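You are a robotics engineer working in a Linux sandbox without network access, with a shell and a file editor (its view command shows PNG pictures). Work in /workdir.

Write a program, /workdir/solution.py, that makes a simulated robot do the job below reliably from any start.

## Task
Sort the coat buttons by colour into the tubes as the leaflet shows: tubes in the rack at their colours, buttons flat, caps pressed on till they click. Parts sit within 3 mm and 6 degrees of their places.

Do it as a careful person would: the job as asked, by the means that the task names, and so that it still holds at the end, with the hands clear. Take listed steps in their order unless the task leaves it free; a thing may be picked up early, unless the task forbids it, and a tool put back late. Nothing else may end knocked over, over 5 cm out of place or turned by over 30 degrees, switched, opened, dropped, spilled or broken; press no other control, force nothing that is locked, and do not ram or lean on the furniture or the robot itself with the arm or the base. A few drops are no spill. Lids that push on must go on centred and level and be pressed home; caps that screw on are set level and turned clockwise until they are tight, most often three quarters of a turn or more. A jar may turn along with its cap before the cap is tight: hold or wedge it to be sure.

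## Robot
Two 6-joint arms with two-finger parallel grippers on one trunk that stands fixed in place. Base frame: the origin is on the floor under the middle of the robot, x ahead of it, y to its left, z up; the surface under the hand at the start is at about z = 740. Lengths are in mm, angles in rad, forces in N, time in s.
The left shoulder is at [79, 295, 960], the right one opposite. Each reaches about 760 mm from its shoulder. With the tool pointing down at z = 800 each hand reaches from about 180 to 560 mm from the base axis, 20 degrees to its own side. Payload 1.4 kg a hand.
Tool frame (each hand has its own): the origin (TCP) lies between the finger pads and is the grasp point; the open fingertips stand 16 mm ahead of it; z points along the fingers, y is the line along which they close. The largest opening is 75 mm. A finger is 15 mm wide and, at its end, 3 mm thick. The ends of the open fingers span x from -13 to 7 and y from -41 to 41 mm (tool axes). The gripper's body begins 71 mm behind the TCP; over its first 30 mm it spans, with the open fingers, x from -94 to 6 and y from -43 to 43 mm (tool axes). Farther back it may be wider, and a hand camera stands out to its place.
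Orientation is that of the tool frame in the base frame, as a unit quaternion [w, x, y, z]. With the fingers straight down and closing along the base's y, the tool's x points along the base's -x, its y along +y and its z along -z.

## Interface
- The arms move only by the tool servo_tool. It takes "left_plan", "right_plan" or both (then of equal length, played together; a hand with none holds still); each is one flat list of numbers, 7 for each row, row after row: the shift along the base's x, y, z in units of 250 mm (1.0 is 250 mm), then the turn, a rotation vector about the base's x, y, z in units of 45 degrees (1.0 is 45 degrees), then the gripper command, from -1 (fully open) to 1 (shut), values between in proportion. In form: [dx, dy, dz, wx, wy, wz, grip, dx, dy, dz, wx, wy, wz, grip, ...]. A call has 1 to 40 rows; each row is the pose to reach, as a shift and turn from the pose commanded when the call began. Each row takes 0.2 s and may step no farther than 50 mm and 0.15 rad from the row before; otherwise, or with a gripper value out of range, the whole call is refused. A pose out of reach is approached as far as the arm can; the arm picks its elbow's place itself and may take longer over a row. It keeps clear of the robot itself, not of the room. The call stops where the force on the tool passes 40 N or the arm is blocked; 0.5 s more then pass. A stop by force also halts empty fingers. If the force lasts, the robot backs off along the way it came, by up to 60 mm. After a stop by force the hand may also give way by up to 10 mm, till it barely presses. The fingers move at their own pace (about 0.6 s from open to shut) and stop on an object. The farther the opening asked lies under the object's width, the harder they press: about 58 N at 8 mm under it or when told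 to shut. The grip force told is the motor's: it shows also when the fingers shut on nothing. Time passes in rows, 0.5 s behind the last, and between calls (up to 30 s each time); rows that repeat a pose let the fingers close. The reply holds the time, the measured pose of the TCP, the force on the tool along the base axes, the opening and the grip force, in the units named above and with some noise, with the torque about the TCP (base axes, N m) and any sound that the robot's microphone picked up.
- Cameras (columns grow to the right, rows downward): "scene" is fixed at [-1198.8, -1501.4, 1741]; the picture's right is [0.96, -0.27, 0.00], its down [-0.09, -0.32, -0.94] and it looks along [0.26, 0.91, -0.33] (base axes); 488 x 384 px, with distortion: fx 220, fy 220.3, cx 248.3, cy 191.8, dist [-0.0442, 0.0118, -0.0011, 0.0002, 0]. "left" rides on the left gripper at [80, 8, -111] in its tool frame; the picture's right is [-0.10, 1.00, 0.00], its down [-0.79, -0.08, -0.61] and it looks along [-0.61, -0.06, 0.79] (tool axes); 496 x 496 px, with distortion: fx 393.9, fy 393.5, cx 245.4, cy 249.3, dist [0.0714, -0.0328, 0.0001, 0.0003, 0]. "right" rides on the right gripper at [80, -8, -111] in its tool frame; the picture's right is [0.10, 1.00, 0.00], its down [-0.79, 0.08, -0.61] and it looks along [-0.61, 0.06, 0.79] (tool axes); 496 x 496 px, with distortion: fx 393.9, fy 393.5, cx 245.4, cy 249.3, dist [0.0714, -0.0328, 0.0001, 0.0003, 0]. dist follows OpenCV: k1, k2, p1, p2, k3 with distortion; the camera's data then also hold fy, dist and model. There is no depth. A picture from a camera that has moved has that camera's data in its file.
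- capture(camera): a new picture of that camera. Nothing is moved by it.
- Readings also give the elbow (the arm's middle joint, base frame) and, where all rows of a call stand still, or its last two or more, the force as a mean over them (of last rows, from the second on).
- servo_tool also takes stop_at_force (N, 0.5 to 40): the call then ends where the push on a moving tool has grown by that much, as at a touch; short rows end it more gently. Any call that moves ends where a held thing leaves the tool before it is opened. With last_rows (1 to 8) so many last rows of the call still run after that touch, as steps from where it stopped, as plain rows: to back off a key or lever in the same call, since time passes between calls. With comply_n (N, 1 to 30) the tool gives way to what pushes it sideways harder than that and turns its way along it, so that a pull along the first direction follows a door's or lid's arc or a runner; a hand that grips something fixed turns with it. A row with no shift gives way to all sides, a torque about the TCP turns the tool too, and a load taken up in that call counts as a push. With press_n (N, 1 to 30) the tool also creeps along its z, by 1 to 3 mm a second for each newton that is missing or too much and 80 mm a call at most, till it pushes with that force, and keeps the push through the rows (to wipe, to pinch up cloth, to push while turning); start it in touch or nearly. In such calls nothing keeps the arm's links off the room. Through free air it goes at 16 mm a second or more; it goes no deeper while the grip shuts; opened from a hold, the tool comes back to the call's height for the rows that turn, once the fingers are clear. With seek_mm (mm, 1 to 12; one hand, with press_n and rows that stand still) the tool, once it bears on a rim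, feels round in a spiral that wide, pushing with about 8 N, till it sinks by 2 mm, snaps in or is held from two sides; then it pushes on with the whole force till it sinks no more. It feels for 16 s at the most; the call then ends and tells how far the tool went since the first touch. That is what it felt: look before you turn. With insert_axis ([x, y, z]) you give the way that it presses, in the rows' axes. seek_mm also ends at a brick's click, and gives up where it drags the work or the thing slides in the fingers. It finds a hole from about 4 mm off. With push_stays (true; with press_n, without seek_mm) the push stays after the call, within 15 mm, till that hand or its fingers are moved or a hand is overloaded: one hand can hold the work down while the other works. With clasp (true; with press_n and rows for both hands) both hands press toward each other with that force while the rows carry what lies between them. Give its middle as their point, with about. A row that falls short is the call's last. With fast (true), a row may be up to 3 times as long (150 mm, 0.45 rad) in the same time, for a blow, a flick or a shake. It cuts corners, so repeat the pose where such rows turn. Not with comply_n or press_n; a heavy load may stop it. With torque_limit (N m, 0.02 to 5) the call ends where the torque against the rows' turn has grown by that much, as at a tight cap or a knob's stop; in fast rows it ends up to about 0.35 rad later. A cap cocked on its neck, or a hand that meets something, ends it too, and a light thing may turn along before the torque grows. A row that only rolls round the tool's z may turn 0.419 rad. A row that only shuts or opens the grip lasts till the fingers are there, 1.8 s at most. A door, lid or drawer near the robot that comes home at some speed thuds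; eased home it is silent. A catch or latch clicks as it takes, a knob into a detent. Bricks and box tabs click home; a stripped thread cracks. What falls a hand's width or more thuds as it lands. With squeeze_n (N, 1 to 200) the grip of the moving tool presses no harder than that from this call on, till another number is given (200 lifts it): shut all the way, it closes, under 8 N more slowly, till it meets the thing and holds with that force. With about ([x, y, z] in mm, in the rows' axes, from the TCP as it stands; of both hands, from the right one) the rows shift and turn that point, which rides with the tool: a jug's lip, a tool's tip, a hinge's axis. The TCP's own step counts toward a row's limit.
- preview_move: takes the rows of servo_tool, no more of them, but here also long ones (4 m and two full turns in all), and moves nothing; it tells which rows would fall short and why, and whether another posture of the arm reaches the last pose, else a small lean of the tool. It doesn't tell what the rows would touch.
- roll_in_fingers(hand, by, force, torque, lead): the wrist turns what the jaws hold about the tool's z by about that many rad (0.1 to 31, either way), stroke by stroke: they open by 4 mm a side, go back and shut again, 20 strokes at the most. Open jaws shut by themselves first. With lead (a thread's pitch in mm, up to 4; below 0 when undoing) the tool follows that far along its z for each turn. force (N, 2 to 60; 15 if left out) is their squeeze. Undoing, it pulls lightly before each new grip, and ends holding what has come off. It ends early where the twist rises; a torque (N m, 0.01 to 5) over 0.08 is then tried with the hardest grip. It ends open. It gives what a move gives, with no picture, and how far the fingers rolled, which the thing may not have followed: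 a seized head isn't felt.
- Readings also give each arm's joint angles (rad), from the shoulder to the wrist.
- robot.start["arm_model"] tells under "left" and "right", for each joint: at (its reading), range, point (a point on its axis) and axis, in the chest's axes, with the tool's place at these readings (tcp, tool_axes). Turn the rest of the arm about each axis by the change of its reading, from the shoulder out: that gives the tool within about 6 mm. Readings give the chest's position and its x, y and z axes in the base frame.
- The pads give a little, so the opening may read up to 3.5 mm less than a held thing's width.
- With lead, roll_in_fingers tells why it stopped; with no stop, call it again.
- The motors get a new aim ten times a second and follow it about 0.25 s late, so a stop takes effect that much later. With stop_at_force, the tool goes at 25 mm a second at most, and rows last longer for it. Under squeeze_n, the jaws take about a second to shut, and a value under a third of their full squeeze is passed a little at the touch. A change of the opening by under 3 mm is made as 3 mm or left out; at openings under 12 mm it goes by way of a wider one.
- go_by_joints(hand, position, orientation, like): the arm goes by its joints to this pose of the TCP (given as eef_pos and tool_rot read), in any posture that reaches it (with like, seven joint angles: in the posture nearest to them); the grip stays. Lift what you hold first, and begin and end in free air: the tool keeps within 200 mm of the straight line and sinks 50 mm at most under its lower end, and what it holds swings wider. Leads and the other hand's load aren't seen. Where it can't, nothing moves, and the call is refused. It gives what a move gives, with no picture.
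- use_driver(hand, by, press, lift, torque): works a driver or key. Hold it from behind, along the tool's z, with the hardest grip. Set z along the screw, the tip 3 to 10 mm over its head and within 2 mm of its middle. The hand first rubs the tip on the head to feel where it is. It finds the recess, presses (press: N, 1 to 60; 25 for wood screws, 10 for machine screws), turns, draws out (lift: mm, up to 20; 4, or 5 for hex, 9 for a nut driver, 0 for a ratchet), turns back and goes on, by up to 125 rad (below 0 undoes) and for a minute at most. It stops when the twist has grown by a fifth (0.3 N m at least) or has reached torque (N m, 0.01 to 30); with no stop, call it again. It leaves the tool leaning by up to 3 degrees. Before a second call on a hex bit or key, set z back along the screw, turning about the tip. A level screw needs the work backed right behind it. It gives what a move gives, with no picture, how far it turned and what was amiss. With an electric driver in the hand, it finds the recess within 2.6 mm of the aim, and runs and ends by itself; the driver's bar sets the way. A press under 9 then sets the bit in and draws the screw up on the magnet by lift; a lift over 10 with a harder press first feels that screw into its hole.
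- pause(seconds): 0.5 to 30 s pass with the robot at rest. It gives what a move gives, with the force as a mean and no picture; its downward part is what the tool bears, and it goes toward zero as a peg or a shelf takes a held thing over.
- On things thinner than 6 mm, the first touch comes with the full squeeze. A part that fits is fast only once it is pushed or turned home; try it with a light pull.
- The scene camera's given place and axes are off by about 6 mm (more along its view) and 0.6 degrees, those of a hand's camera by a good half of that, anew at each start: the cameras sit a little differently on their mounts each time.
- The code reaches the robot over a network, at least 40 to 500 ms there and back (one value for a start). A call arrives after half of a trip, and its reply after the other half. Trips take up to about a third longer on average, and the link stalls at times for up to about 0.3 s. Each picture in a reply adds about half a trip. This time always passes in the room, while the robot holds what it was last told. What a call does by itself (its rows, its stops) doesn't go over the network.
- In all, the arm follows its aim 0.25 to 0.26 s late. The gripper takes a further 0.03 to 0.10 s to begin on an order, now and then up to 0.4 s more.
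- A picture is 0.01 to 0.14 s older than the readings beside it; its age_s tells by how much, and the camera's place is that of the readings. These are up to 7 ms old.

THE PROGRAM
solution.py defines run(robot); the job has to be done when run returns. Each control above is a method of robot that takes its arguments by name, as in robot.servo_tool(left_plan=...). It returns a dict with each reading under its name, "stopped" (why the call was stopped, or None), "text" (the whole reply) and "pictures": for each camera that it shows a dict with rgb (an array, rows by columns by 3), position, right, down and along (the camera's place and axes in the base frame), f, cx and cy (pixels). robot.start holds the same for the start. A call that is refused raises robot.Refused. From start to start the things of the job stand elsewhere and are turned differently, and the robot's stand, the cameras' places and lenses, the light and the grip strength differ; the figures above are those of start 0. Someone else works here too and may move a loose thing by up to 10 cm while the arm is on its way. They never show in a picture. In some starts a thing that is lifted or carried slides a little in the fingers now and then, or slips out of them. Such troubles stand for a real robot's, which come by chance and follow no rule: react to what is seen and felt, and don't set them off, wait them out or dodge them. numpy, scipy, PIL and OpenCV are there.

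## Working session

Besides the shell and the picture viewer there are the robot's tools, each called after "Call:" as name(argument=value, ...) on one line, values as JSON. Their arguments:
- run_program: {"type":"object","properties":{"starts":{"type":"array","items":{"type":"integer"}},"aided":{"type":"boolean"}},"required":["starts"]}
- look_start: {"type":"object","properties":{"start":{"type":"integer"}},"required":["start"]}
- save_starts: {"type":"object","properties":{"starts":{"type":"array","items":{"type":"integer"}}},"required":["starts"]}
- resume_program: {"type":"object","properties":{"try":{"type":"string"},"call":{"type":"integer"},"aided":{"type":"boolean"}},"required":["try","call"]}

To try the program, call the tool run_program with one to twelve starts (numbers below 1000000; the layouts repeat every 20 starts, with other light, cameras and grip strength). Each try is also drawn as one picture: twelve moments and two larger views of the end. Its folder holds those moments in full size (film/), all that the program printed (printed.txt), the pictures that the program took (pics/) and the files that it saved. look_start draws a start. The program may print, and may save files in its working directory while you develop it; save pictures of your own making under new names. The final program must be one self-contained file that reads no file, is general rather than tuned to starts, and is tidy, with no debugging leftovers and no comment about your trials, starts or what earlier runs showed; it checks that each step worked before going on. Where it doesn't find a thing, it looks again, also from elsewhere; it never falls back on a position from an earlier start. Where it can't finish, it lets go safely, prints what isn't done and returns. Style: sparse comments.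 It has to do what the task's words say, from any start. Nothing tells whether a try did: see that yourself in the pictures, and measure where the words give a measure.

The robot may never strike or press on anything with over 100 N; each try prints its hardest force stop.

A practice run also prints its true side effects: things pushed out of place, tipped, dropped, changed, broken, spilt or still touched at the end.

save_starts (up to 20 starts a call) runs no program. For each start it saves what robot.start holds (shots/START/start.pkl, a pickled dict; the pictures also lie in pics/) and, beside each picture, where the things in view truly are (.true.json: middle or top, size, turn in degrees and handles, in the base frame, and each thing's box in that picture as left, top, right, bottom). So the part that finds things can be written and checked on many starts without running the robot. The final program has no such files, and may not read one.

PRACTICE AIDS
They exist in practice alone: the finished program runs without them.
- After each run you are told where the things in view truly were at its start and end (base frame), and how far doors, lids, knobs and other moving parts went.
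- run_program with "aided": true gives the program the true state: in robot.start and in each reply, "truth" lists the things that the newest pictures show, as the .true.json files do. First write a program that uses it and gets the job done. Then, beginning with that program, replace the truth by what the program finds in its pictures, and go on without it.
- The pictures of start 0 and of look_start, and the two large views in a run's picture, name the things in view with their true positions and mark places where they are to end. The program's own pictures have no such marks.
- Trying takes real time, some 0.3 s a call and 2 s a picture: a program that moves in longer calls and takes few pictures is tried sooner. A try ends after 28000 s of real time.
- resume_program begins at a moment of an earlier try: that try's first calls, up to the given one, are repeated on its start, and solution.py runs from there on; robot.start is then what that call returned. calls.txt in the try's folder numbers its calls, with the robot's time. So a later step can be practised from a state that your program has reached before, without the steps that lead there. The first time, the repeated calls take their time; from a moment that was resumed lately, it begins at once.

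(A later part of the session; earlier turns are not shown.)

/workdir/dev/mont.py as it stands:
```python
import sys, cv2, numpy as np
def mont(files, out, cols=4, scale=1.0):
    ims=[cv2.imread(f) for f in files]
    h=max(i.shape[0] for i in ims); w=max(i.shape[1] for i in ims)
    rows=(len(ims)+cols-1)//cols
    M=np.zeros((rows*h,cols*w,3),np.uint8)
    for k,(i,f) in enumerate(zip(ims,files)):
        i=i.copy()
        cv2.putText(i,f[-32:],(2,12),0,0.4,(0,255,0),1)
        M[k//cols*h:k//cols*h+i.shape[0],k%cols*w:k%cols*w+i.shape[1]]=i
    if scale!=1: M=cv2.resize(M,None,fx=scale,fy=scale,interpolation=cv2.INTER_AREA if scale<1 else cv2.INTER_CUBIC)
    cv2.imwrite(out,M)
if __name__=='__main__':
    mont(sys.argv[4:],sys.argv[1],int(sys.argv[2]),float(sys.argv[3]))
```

View /workdir/dev/m0.png

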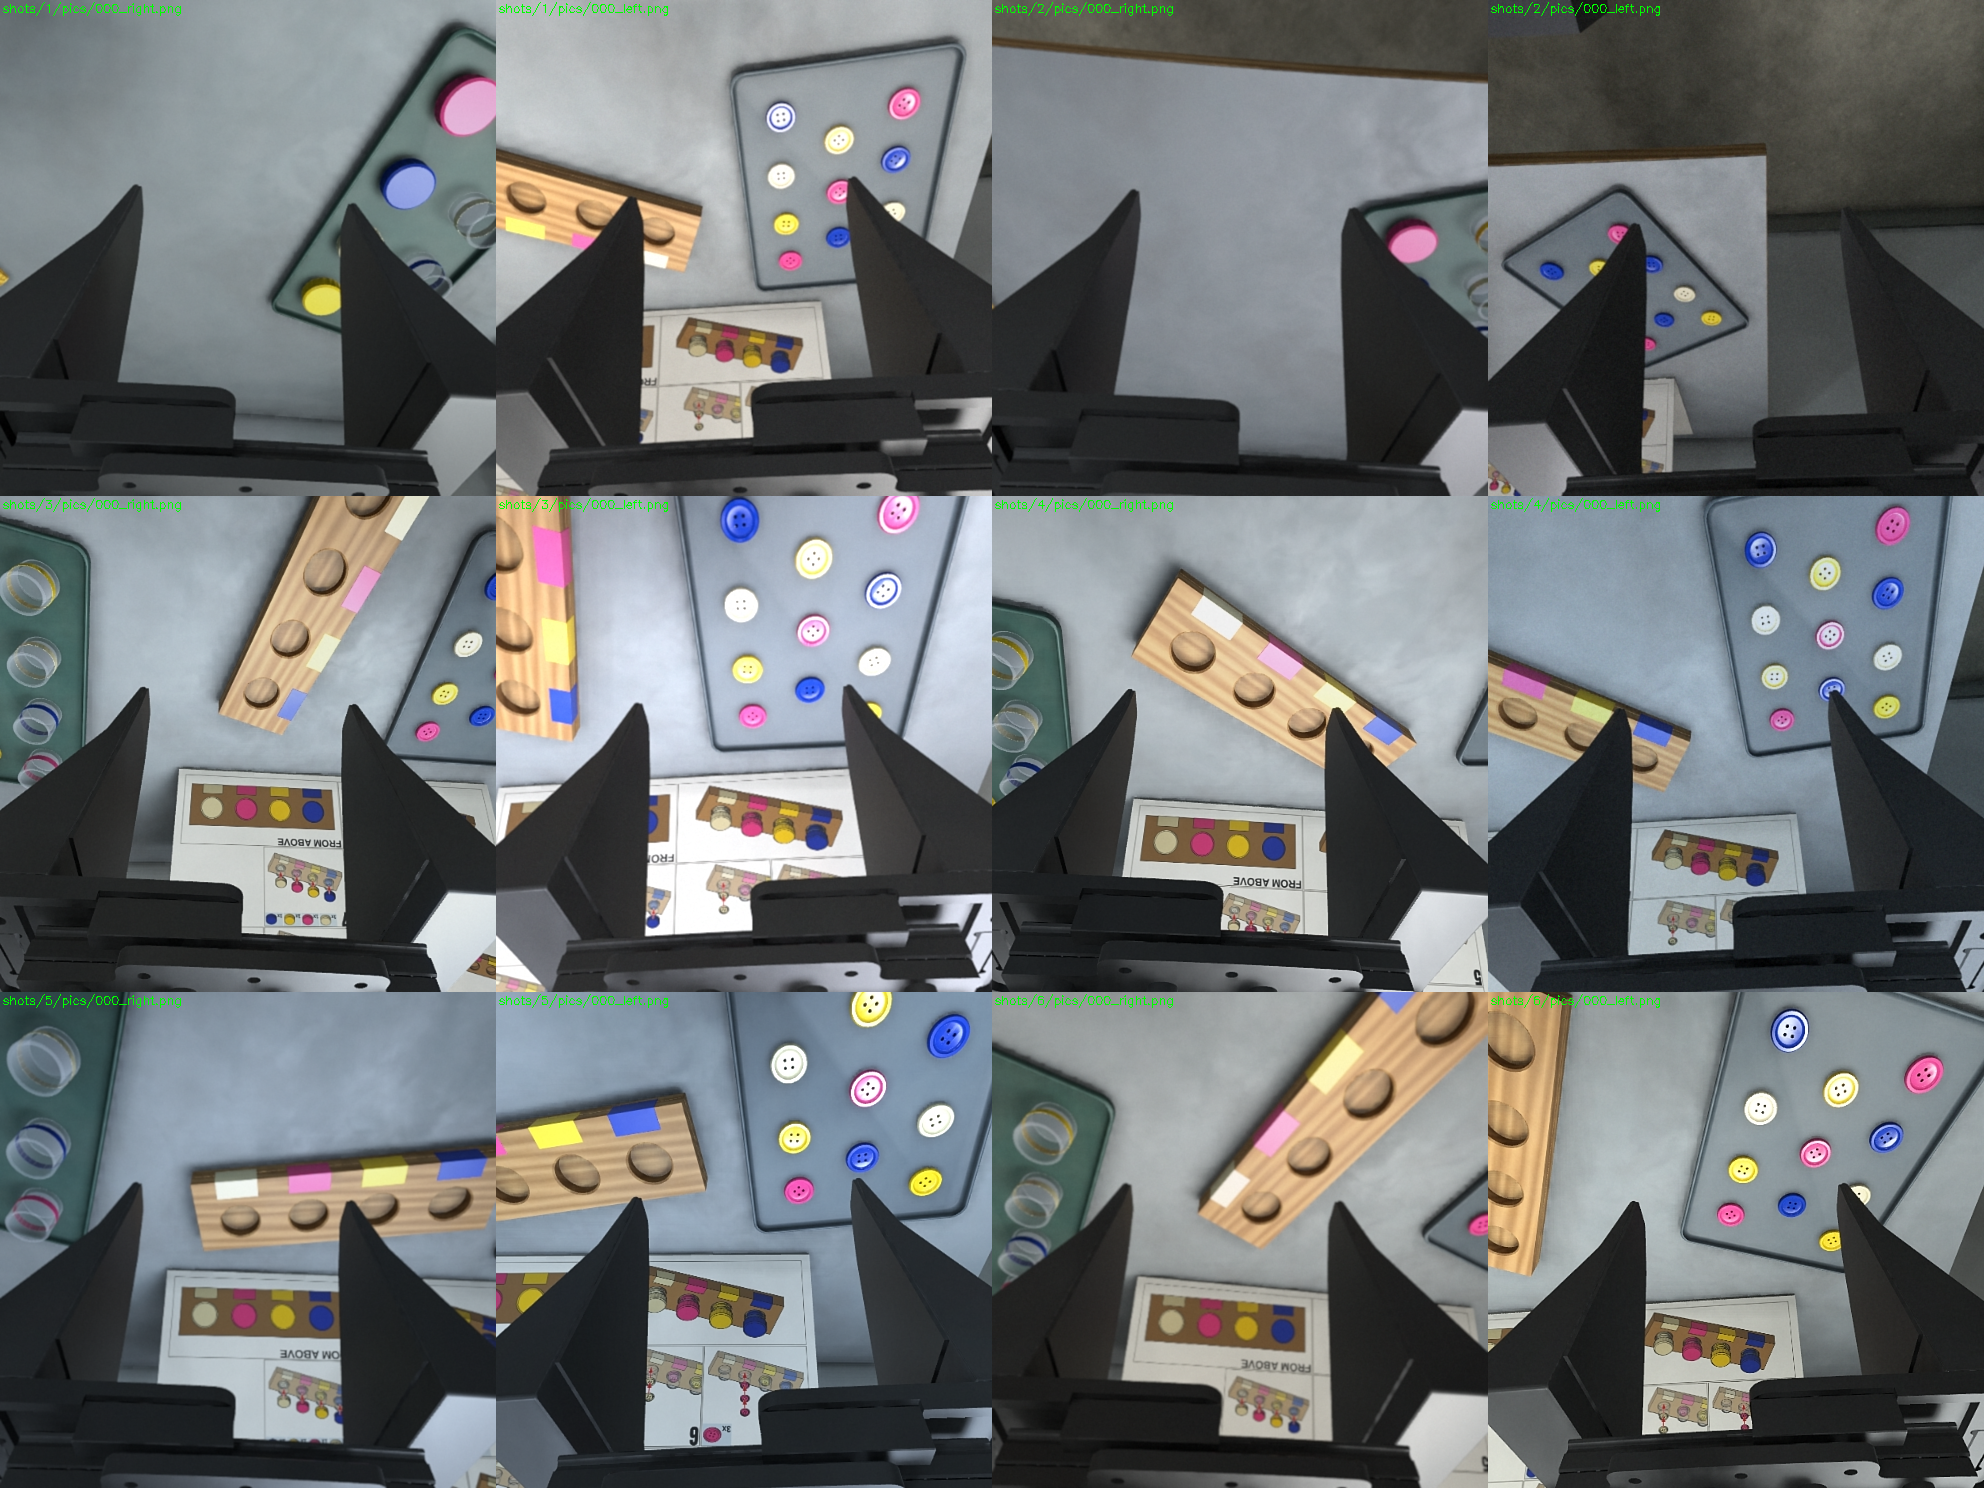

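View /workdir/dev/m1.png

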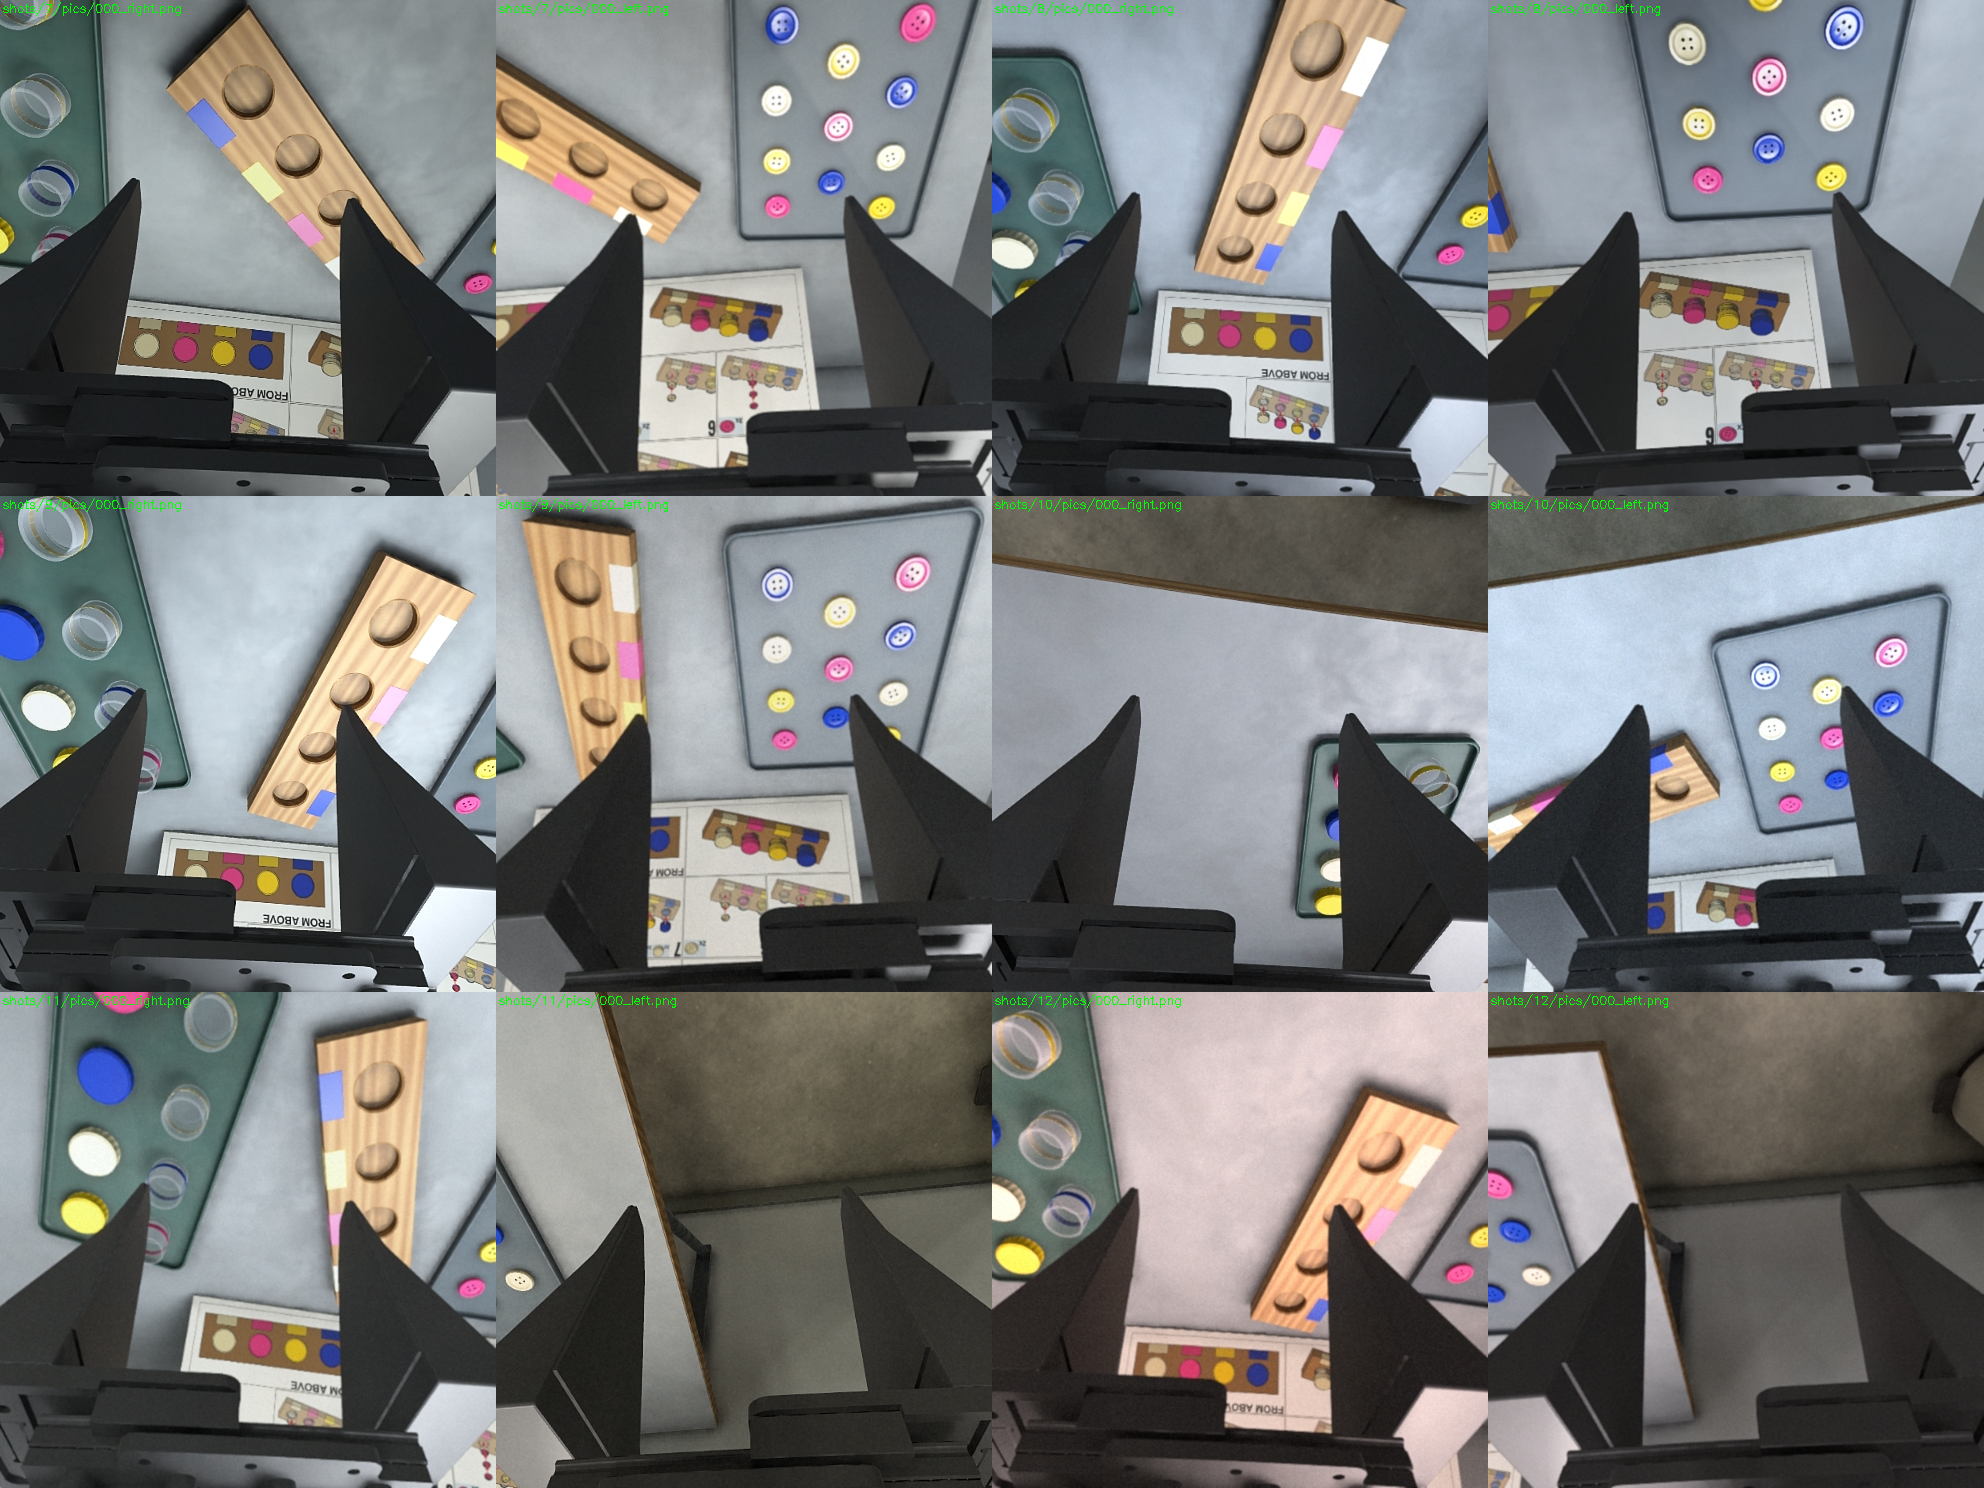

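View /workdir/dev/m2.png

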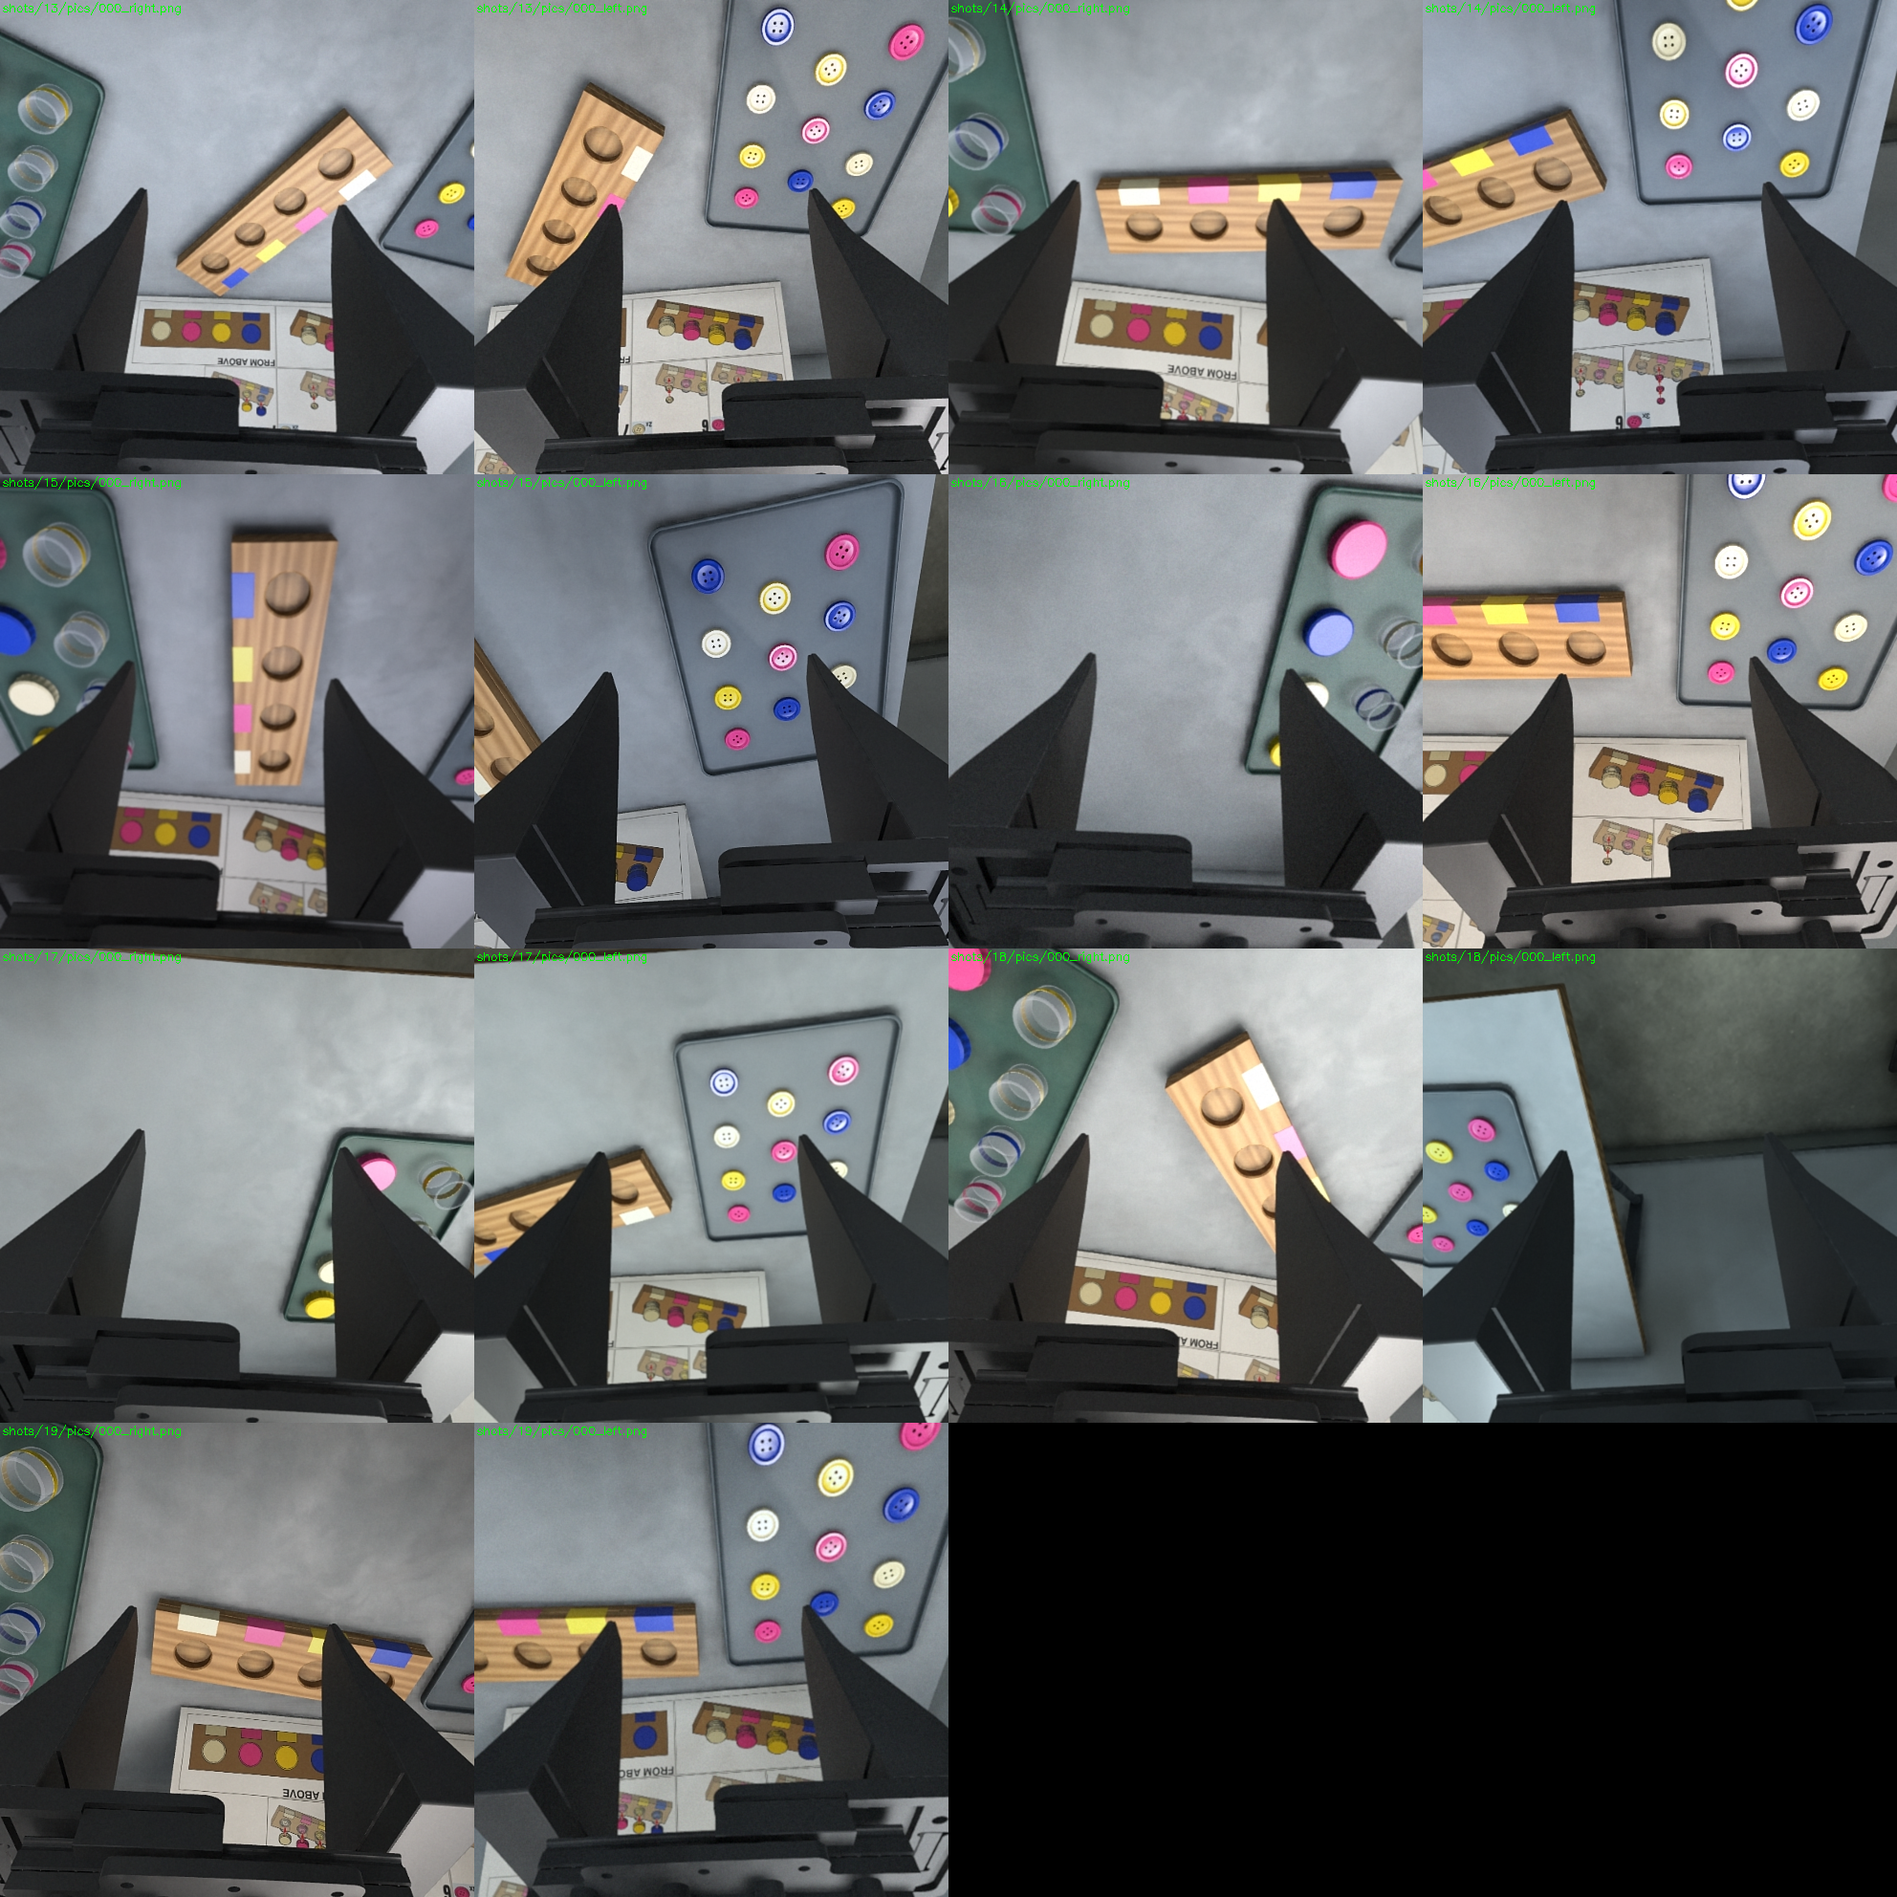

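```bash
cd /workdir; cat > dev/tab.py <<'E'
import json,pickle,numpy as np
for s in range(20):
    d=pickle.load(open(f'shots/{s}/start.pkl','rb'))
    th={}
    for c in ('left','right','scene'):
        for t in json.load(open(f'shots/{s}/pics/000_{c}.true.json'))['things']:
            th[(t['name'],tuple(t['centre']))]=t
    T=list(th.values())
    r=[t for t in T if 'rack' in t['name']]
    b=np.array([t['centre'] for t in T if 'button' in t['name']])
    print(s,'L',d['left_eef_pos'],'R',d['right_eef_pos'],'rack',[(t['centre'],t['yaw']) for t in r], 'nb',len(b), b.min(0) if len(b) else '', b.max(0) if len(b) else '')
    print('   ',[(t['name'][:5],*[int(v) for v in t['centre'][:2]]) for t in T if 'tube' in t['name'] and 'rack' not in t['name']], set(t['name'] for t in T if 'tube' not in t['name'] and 'button' not in t['name']))
    p=d['pictures']['left']; q=d['pictures']['right']
    print('   ',p['f'],p['rgb'].shape,p['dist'],q['f'],d['pictures']['scene']['position'], d['chest position'])
E
python3 dev/tab.py
```

```text
0 L [328.6, 223.4, 961.5] R [258.4, -85.3, 1002.8] rack [([520.0, 23.0, 752.0], -86.0)] nb 10 [359. 243. 747.] [530. 359. 747.]
    [('yello', 374, -247), ('cream', 446, -249), ('tube ', 444, -320), ('tube ', 588, -323), ('tube ', 372, -318)] set()
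    393.9 (496, 496, 3) [ 0.0714 -0.0328  0.0001  0.0003  0.    ] 393.9 [-1198.8 -1501.4  1741. ] [-0.1, -0.0, 960.0]
1 L [252.6, 305.7, 1008.1] R [307.5, -370.6, 955.5] rack [([380.0, 105.0, 752.0], 67.0)] nb 10 [303. 336. 747.] [477. 454. 747.]
    [('blue-', 462, -172), ('cream', 393, -150), ('tube ', 372, -218), ('tube ', 509, -261), ('tube ', 303, -196)] set()
    393.9 (496, 496, 3) [ 0.0714 -0.0328  0.0001  0.0003  0.    ] 393.9 [ -912.2 -1489.6  1750.2] [0.0, -0.1, 959.9]
2 L [205.7, 518.3, 998.9] R [301.6, -396.6, 959.1] rack [([507.0, 105.0, 752.0], -24.0)] nb 9 [384. 276. 746.] [586. 463. 747.]
    [('blue-', 557, -127), ('yello', 419, -169), ('cream', 488, -148), ('tube ', 509, -216), ('tube ', 440, -237), ('tube ', 533, -172)] set()
    393.9 (496, 496, 3) [ 0.0714 -0.0328  0.0001  0.0003  0.    ] 393.9 [-1702.4 -1700.2  1657.8] [-0.1, 0.0, 959.9]
3 L [323.6, 91.6, 962.7] R [287.2, -169.0, 1020.2] rack [([326.0, -89.0, 752.0], 161.0)] nb 11 [298.  83. 747.] [478. 200. 747.]
    [('blue-', 466, -366), ('yello', 324, -340), ('pink-', 537, -379), ('cream', 395, -353)] set()
    393.9 (496, 496, 3) [ 0.0714 -0.0328  0.0001  0.0003  0.    ] 393.9 [ -640.1 -2026.8  1708.4] [-0.1, 0.1, 960.0]
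4 L [301.7, 145.4, 1016.1] R [314.4, -102.9, 963.2] rack [([430.0, -35.0, 752.0], -120.0)] nb 11 [272. 189. 747.] [453. 322. 747.]
    [('blue-', 555, -299), ('yello', 411, -285), ('cream', 483, -292), ('tube ', 476, -362)] set()
    393.9 (496, 496, 3) [ 0.0714 -0.0328  0.0001  0.0003  0.    ] 393.9 [ -856.7 -1613.   1795.2] [-0.2, 0.0, 960.0]
5 L [347.7, 186.7, 962.1] R [312.8, -110.9, 961.7] rack [([437.0, 3.0, 752.0], -81.0)] nb 9 [317. 217. 747.] [465. 346. 747.]
    [('blue-', 393, -263), ('pink-', 461, -284), ('cream', 324, -241), ('tube ', 303, -309), ('tube ', 440, -352), ('tube ', 234, -287)] set()
    393.9 (496, 496, 3) [ 0.0714 -0.0328  0.0001  0.0003  0.    ] 393.9 [ -360.2 -1842.9  1542.2] [0.0, 0.2, 959.9]
6 L [317.5, 113.0, 962.8] R [342.0, -194.6, 962.8] rack [([380.0, -101.0, 752.0], -27.0)] nb 11 [305.  94. 747.] [509. 255. 747.]
    [('blue-', 564, -367), ('yello', 425, -328), ('pink-', 633, -386), ('cream', 495, -347)] set()
    393.9 (496, 496, 3) [ 0.0714 -0.0328  0.0001  0.0003  0.    ] 393.9 [ -372.8 -2043.8  1560.4] [-0.1, -0.1, 960.0]
7 L [311.7, 247.6, 1019.6] R [273.1, -7.8, 963.7] rack [([359.0, 63.0, 752.0], 49.0)] nb 11 [283. 274. 747.] [467. 397. 747.]
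    [('blue-', 396, -165), ('yello', 252, -162), ('pink-', 468, -166), ('cream', 324, -163)] set()
    393.9 (496, 496, 3) [ 0.0714 -0.0328  0.0001  0.0003  0.    ] 393.9 [ -955.2 -2610.9  2160.3] [0.1, -0.1, 959.7]
8 L [340.8, 251.1, 962.1] R [264.8, -57.2, 963.1] rack [([345.0, 8.0, 752.0], 170.0)] nb 9 [294. 224. 747.] [443. 338. 747.]
    [('blue-', 466, -173), ('yello', 324, -194), ('cream', 395, -184), ('tube ', 405, -254), ('tube ', 548, -233), ('tube ', 334, -264)] set()
    393.9 (496, 496, 3) [ 0.0714 -0.0328  0.0001  0.0003  0.    ] 393.9 [ -269.5 -1451.9  1467.4] [-0.0, -0.0, 960.1]
9 L [307.2, 126.9, 997.3] R [301.5, -146.3, 963.3] rack [([411.0, -43.0, 752.0], 168.0)] nb 11 [334. 135. 747.] [510. 252. 747.]
    [('blue-', 423, -247), ('yello', 284, -284), ('pink-', 492, -229), ('cream', 353, -266)] set()
    393.9 (496, 496, 3) [ 0.0714 -0.0328  0.0001  0.0003  0.    ] 393.9 [ -254.2 -1462.3  1568.1] [0.1, -0.0, 960.1]
10 L [315.3, 239.5, 961.6] R [286.5, -420.3, 958.3] rack [([539.0, 46.0, 752.0], -73.0)] nb 10 [401. 257. 746.] [577. 370. 747.]
    [('yello', 444, -205), ('tube ', 526, -264), ('tube ', 668, -243), ('tube ', 454, -275), ('tube ', 597, -253)] set()
    393.9 (496, 496, 3) [ 0.0714 -0.0328  0.0001  0.0003  0.    ] 393.9 [-1866.2 -1581.1  1931.7] [-0.0, 0.1, 960.1]
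11 L [280.0, 435.0, 960.2] R [332.4, -216.4, 983.5] rack [([418.0, -94.0, 752.0], 21.0)] nb 6 [399.  63. 746.] [517. 177. 747.]
    [('blue-', 443, -288), ('yello', 301, -263), ('pink-', 514, -300), ('cream', 372, -275), ('tube ', 360, -345), ('tube ', 502, -370), ('tube ', 289, -332), ('tube ', 431, -357), ('tube ', 401, -317)] set()
    393.9 (496, 496, 3) [ 0.0714 -0.0328  0.0001  0.0003  0.    ] 393.9 [-1027.1 -2815.   1860.5] [-0.2, 0.1, 959.9]
12 L [255.9, 472.2, 961.6] R [312.4, -116.7, 963.2] rack [([469.0, -7.0, 752.0], 167.0)] nb 7 [351. 147. 747.] [511. 271. 747.]
    [('blue-', 457, -265), ('yello', 313, -270), ('pink-', 529, -263), ('cream', 385, -268), ('tube ', 387, -339), ('tube ', 531, -334), ('tube ', 315, -341), ('tube ', 459, -336)] set()
    393.9 (496, 496, 3) [ 0.0714 -0.0328  0.0001  0.0003  0.    ] 393.9 [ -177.9 -1445.7  1546.3] [0.0, 0.0, 959.9]
13 L [299.3, 148.6, 1002.4] R [265.7, -81.2, 1025.1] rack [([445.0, -32.0, 752.0], 139.0)] nb 11 [292. 164. 747.] [490. 311. 747.]
    [('blue-', 450, -328), ('yello', 319, -267), ('pink-', 515, -358), ('cream', 385, -297)] set()
    393.9 (496, 496, 3) [ 0.0714 -0.0328  0.0001  0.0003  0.    ] 393.9 [ -343.1 -1928.3  1483.2] [0.0, -0.0, 960.0]
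14 L [306.4, 251.6, 984.1] R [271.2, -45.6, 962.0] rack [([402.0, 24.0, 752.0], -78.0)] nb 9 [265. 247. 747.] [417. 365. 747.]
    [('blue-', 360, -221), ('pink-', 432, -214), ('cream', 288, -228), ('tube ', 295, -299), ('tube ', 439, -285), ('tube ', 224, -306)] set()
    393.9 (496, 496, 3) [ 0.0714 -0.0328  0.0001  0.0003  0.    ] 393.9 [ -323.8 -1101.3  2282. ] [-0.0, 0.0, 960.1]
15 L [339.1, 303.4, 962.4] R [272.8, 0.8, 963.6] rack [([406.0, 55.0, 752.0], 7.0)] nb 10 [340. 306. 747.] [513. 424. 747.]
    [('blue-', 440, -117), ('yello', 297, -133), ('pink-', 511, -110), ('cream', 368, -125), ('tube ', 376, -196)] set()
    393.9 (496, 496, 3) [ 0.0714 -0.0328  0.0001  0.0003  0.    ] 393.9 [ -325.  -1750.5  1574. ] [0.1, 0.0, 960.0]
16 L [314.6, 277.8, 961.5] R [306.3, -371.0, 958.6] rack [([408.0, 93.0, 752.0], -89.0)] nb 11 [280. 325. 747.] [460. 442. 747.]
    [('blue-', 418, -136), ('yello', 274, -145), ('cream', 346, -140), ('tube ', 351, -211)] set()
    393.9 (496, 496, 3) [ 0.0714 -0.0328  0.0001  0.0003  0.    ] 393.9 [ -855.2 -1397.7  1946.9] [0.0, -0.1, 960.0]
17 L [292.6, 265.9, 987.8] R [292.0, -409.2, 960.4] rack [([509.0, 59.0, 752.0], 107.0)] nb 10 [352. 274. 747.] [528. 393. 747.]
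    [('yello', 429, -172), ('cream', 501, -176), ('tube ', 642, -254), ('tube ', 426, -243), ('tube ', 570, -250)] set()
    393.9 (496, 496, 3) [ 0.0714 -0.0328  0.0001  0.0003  0.    ] 393.9 [ -349.1 -1220.4  2290. ] [0.2, -0.0, 960.2]
18 L [273.8, 441.6, 998.6] R [349.6, -186.4, 963.2] rack [([485.0, -85.0, 752.0], -139.0)] nb 8 [372. 104. 747.] [535. 224. 747.]
    [('blue-', 497, -357), ('yello', 364, -303), ('pink-', 564, -384), ('cream', 430, -330), ('tube ', 404, -396), ('tube ', 537, -450), ('tube ', 337, -369)] set()
    393.9 (496, 496, 3) [ 0.0714 -0.0328  0.0001  0.0003  0.    ] 393.9 [ -115.  -1520.2  1580.4] [-0.1, -0.1, 959.9]
19 L [320.4, 93.7, 962.5] R [301.9, -144.2, 962.2] rack [([459.0, -75.0, 752.0], -95.0)] nb 11 [298. 137. 747.] [476. 253. 747.]
    [('blue-', 447, -343), ('yello', 308, -302), ('pink-', 516, -363), ('cream', 377, -322)] set()
    393.9 (496, 496, 3) [ 0.0714 -0.0328  0.0001  0.0003  0.    ] 393.9 [-1708.5 -1768.   2081.5] [-0.1, 0.1, 960.0]
```

```bash
cd /workdir; cat > solution.py <<'E'
import numpy as np, time, pickle
from scipy.spatial.transform import Rotation as Rot
def q2R(q): return Rot.from_quat([q[1],q[2],q[3],q[0]]).as_matrix()
DOWN=np.array([[-1.,0,0],[0,1,0],[0,0,-1]])
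def ori(yaw=0,pitch=0): return Rot.from_euler('z',yaw,degrees=True).as_matrix()@Rot.from_euler('y',-pitch,degrees=True).as_matrix()@DOWN
class Arm:
    def __init__(s,robot,name):
        s.r=robot;s.n=name;s.last=robot.start
        s.p=np.array(robot.start[name+'_eef_pos'],float);s.R=q2R(robot.start[name+'_tool_rot']);s.g=-1
    def go(s,p,R=None,g=None,step=40,hold=1,**kw):
        R=s.R if R is None else R
        if g is not None: s.g=g
        d=np.array(p,float)-s.p; w=Rot.from_matrix(R@s.R.T).as_rotvec()
        n=int(max(1,np.ceil(np.linalg.norm(d)/step),np.ceil(np.linalg.norm(w)/0.13)))
        rows=[]
        for i in list(range(1,n+1))+[n]*hold:
            rows+=list(d*i/n/250)+list(w*i/n/(np.pi/4))+[s.g]
        t=time.time()
        o=s.r.servo_tool(**{s.n+'_plan':[float(v) for v in rows]},**kw)
        s.p=np.array(p,float);s.R=R;s.last=o
        print('go',s.n,p,'->',o[s.n+'_eef_pos'],np.round(np.degrees(Rot.from_matrix(q2R(o[s.n+'_tool_rot'])@R.T).as_rotvec()),2),o['stopped'],list(o['pictures']),o[s.n+'_contact_force'],round(time.time()-t,2))
        return o
def run(robot):
    L=Arm(robot,'left');R=Arm(robot,'right')
    log=[]
    def cap(c):
        o=robot.capture(camera=c); log.append(o); return o
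    o=R.go([400,-30,1000],ori(0,25)); print(o['text']); print(o.keys()); o=cap('right'); print(o['text'])
    R.go([470,-30,980],ori(0,35));cap('right')
    R.go([520,-60,1000],ori(0,40));cap('right')
    R.go([520,60,1000],ori(0,40));cap('right')
    R.go([500,-60,900],ori(0,40));cap('right')
    R.go([500,60,900],ori(0,40));cap('right')
    R.go([500,0,850],ori(0,0));cap('right')
    R.go([500,0,800],ori(0,-20));cap('right')
    R.go([400,-250,850],ori(0,0));cap('right')
    R.go([374,-247,810],ori(0,0));cap('right')
    R.go([372,-318,800],ori(0,0));cap('right')
    L.go([418,243,800],ori(0,0));cap('left')
    pickle.dump(log,open('log.pkl','wb'))
E
```

```text
(no output)
```

Call:
run_program(starts=[0], aided=true)

```text
start 0: the program ran to its end; ended at 18 s after 24 calls; force stops 0; side effects: none; picture: runs/003_start0/film.png
truly, at the start (base frame, mm): tube rack middle [520.0, 23.0, 752.0], turned -86.0 degrees; coat button middle [419.0, 356.0, 747.0], turned -37.0 degrees; coat button middle [505.0, 300.0, 747.0], turned -88.0 degrees; coat button middle [359.0, 248.0, 747.0], turned -89.0 degrees; yellow-banded tube middle [374.0, -247.0, 763.0], turned -91.0 degrees; coat button middle [389.0, 301.0, 747.0], turned -50.0 degrees; coat button middle [477.0, 243.0, 747.0], turned -10.0 degrees; coat button middle [365.0, 359.0, 747.0], turned -36.0 degrees; coat button middle [446.0, 302.0, 747.0], turned -46.0 degrees; coat button middle [530.0, 243.0, 747.0], turned -47.0 degrees; cream-banded tube middle [446.0, -249.0, 763.0], turned -91.0 degrees; coat button middle [481.0, 357.0, 747.0], turned -70.0 degrees; coat button middle [418.0, 243.0, 747.0], turned -91.0 degrees; tube cap middle [444.0, -320.0, 751.0], turned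 -91.0 degrees; tube cap middle [588.0, -323.0, 751.0], turned -91.0 degrees; tube cap middle [372.0, -318.0, 751.0], turned -91.0 degrees
truly, at the end (base frame, mm): tube rack middle [520.0, 23.0, 752.0], turned -86.0 degrees; blue-banded tube middle [518.0, -250.0, 763.0], turned -91.0 degrees; coat button middle [419.0, 356.0, 747.0], turned -37.0 degrees; coat button middle [505.0, 300.0, 747.0], turned -88.0 degrees; coat button middle [359.0, 248.0, 747.0], turned -89.0 degrees; yellow-banded tube middle [374.0, -247.0, 763.0], turned -91.0 degrees; coat button middle [389.0, 301.0, 747.0], turned -50.0 degrees; coat button middle [477.0, 243.0, 747.0], turned -10.0 degrees; pink-banded tube middle [590.0, -252.0, 763.0], turned -91.0 degrees; coat button middle [446.0, 302.0, 747.0], turned -46.0 degrees; coat button middle [530.0, 243.0, 747.0], turned -47.0 degrees; cream-banded tube middle [446.0, -249.0, 763.0], turned -91.0 degrees; coat button middle [481.0, 357.0, 747.0], turned -70.0 degrees; coat button middle [418.0, 243.0, 747.0], turned -91.0 degrees; tube cap middle [444.0, -320.0, 751.0], turned -91.0 degrees; tube cap middle [588.0, -323.0, 751.0], turned -91.0 degrees
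go right [400, -30, 1000] -> [393.5, -34.0, 1002.2] [ 0.32  0.63 -0.4 ] None [] [-2.8, -2.1, -1.9] 0.88
t: 1.6
left_eef_pos: [328.6, 223.7, 961.5]
left_tool_rot: [0.007, 0.0, 1.0, 0.004]
left_contact_force: [-0.5, 0.6, 0.6]
left_wrist_torque: [-0.03, 0.02, 0.02]
left_width: 75.0
left_gripper_force: 0.1
left_joint angles: [0.244, 0.18, 0.0, 1.7, 1.25, 1.581, 0.244]
left_elbow: [125.0, 283.9, 1220.1]
right_eef_pos: [393.5, -34.0, 1002.2]
right_tool_rot: [0.211, 0.004, 0.977, 0.002]
right_contact_force: [-2.8, -2.1, -1.9]
right_wrist_torque: [0.01, 0.08, 0.01]
right_width: 75.0
right_gripper_force: 0.0
right_joint angles: [0.716, 0.436, 0.0, 1.206, 1.169, 1.845, 0.677]
right_elbow: [158.9, -213.8, 1199.2]
right joints allow a turn about the tool's z of: [1.396, -2.793]
chest position: [-0.1, -0.0, 960.0]
chest axes: [[1.0, 0.0, 0.0], [0.0, 1.0, 0.0], [0.0, 0.0, 1.0]]
dict_keys(['stopped', 'text', 't', 'left_eef_pos', 'left_tool_rot', 'left_contact_force', 'left_wrist_torque', 'left_width', 'left_gripper_force', 'left_joint angles', 'left_elbow', 'right_eef_pos', 'right_tool_rot', 'right_contact_force', 'right_wrist_torque', 'right_width', 'right_gripper_force', 'right_joint angles', 'right_elbow', "right joints allow a turn about the tool's z of", 'chest position', 'chest axes', 'truth', 'pictures'])
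taken
go right [470, -30, 980] -> [466.0, -28.5, 984.3] [0.77 0.2  0.24] None [] [-0.6, -0.1, 1.0] 0.67
go right [520, -60, 1000] -> [516.8, -61.8, 1003.4] [-0.03  0.38 -0.25] None [] [-6.7, -4.0, -2.6] 0.66
go right [520, 60, 1000] -> [523.2, 24.3, 1000.1] [0.13 0.38 0.66] None [] [0.0, -0.1, -0.1] 0.69
go right [500, -60, 900] -> [501.2, -96.5, 893.8] [-0.75  0.85 -0.27] None [] [1.4, 1.8, 0.5] 1.03
go right [500, 60, 900] -> [503.3, 26.6, 906.5] [ 0.71 -0.39  0.74] None [] [-3.2, -3.8, -1.6] 0.88
go right [500, 0, 850] -> [505.1, -11.4, 875.9] [  0.92 -15.4   -0.34] None [] [-4.6, -2.5, -0.4] 0.94
go right [500, 0, 800] -> [500.5, -14.5, 869.9] [  0.09 -33.89  -0.13] None [] [-3.4, -2.6, 1.1] 0.57
go right [400, -250, 850] -> [400.3, -267.2, 916.7] [ -0.35 -32.41  -0.12] None [] [3.8, -0.5, 0.4] 1.39
go right [374, -247, 810] -> [373.3, -267.2, 873.7] [ -0.35 -32.05   0.23] None [] [2.8, -0.8, -0.1] 0.67
go right [372, -318, 800] -> [372.9, -335.0, 868.0] [ -0.23 -32.88  -0.12] None [] [-0.1, 0.6, 1.4] 0.7
go left [418, 243, 800] -> [414.5, 244.7, 802.7] [ 0.57 -0.23  0.34] None [] [-2.7, -0.4, 1.7] 1.04
```

```bash
cd /workdir; ls runs/003_start0 runs/003_start0/pics runs/003_start0/film; cat runs/003_start0/calls.txt | cut -c1-200; python3 dev/mont.py dev/m0.png 4 1 runs/003_start0/pics/*.png
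```

```text
runs/003_start0:
calls.txt
film
film.png
log.pkl
pics
printed.txt
solution.py

runs/003_start0/film:
00_0s.png
01_0s.png
02_5s.png
03_5s.png
04_5s.png
05_11s.png
06_11s.png
07_16s.png
08_16s.png
09_16s.png
10_18s.png
11_18s.png

runs/003_start0/pics:
000_left.json
000_left.png
000_right.json
000_right.png
000_scene.json
000_scene.png
002_right.json
002_right.png
004_right.json
004_right.png
006_right.json
006_right.png
009_right.json
009_right.png
011_right.json
011_right.png
013_right.json
013_right.png
015_right.json
015_right.png
018_right.json
018_right.png
020_right.json
020_right.png
022_right.json
022_right.png
025_right.json
025_right.png
027_left.json
027_left.png
1 1.6 s servo_tool
2 1.6 s capture
3 2.8 s servo_tool
4 2.9 s capture
5 4.0 s servo_tool
6 4.1 s capture
7 5.3 s servo_tool
8 5.3 s capture
9 7.1 s servo_tool
10 7.1 s capture
11 8.5 s servo_tool
12 8.6 s capture
13 10.2 s servo_tool
14 10.2 s capture
15 11.1 s servo_tool
16 11.2 s capture
17 13.5 s servo_tool
18 13.7 s capture
19 14.9 s servo_tool
20 14.9 s capture
21 16.1 s servo_tool
22 16.2 s capture
23 18.0 s servo_tool
24 18.0 s capture
```

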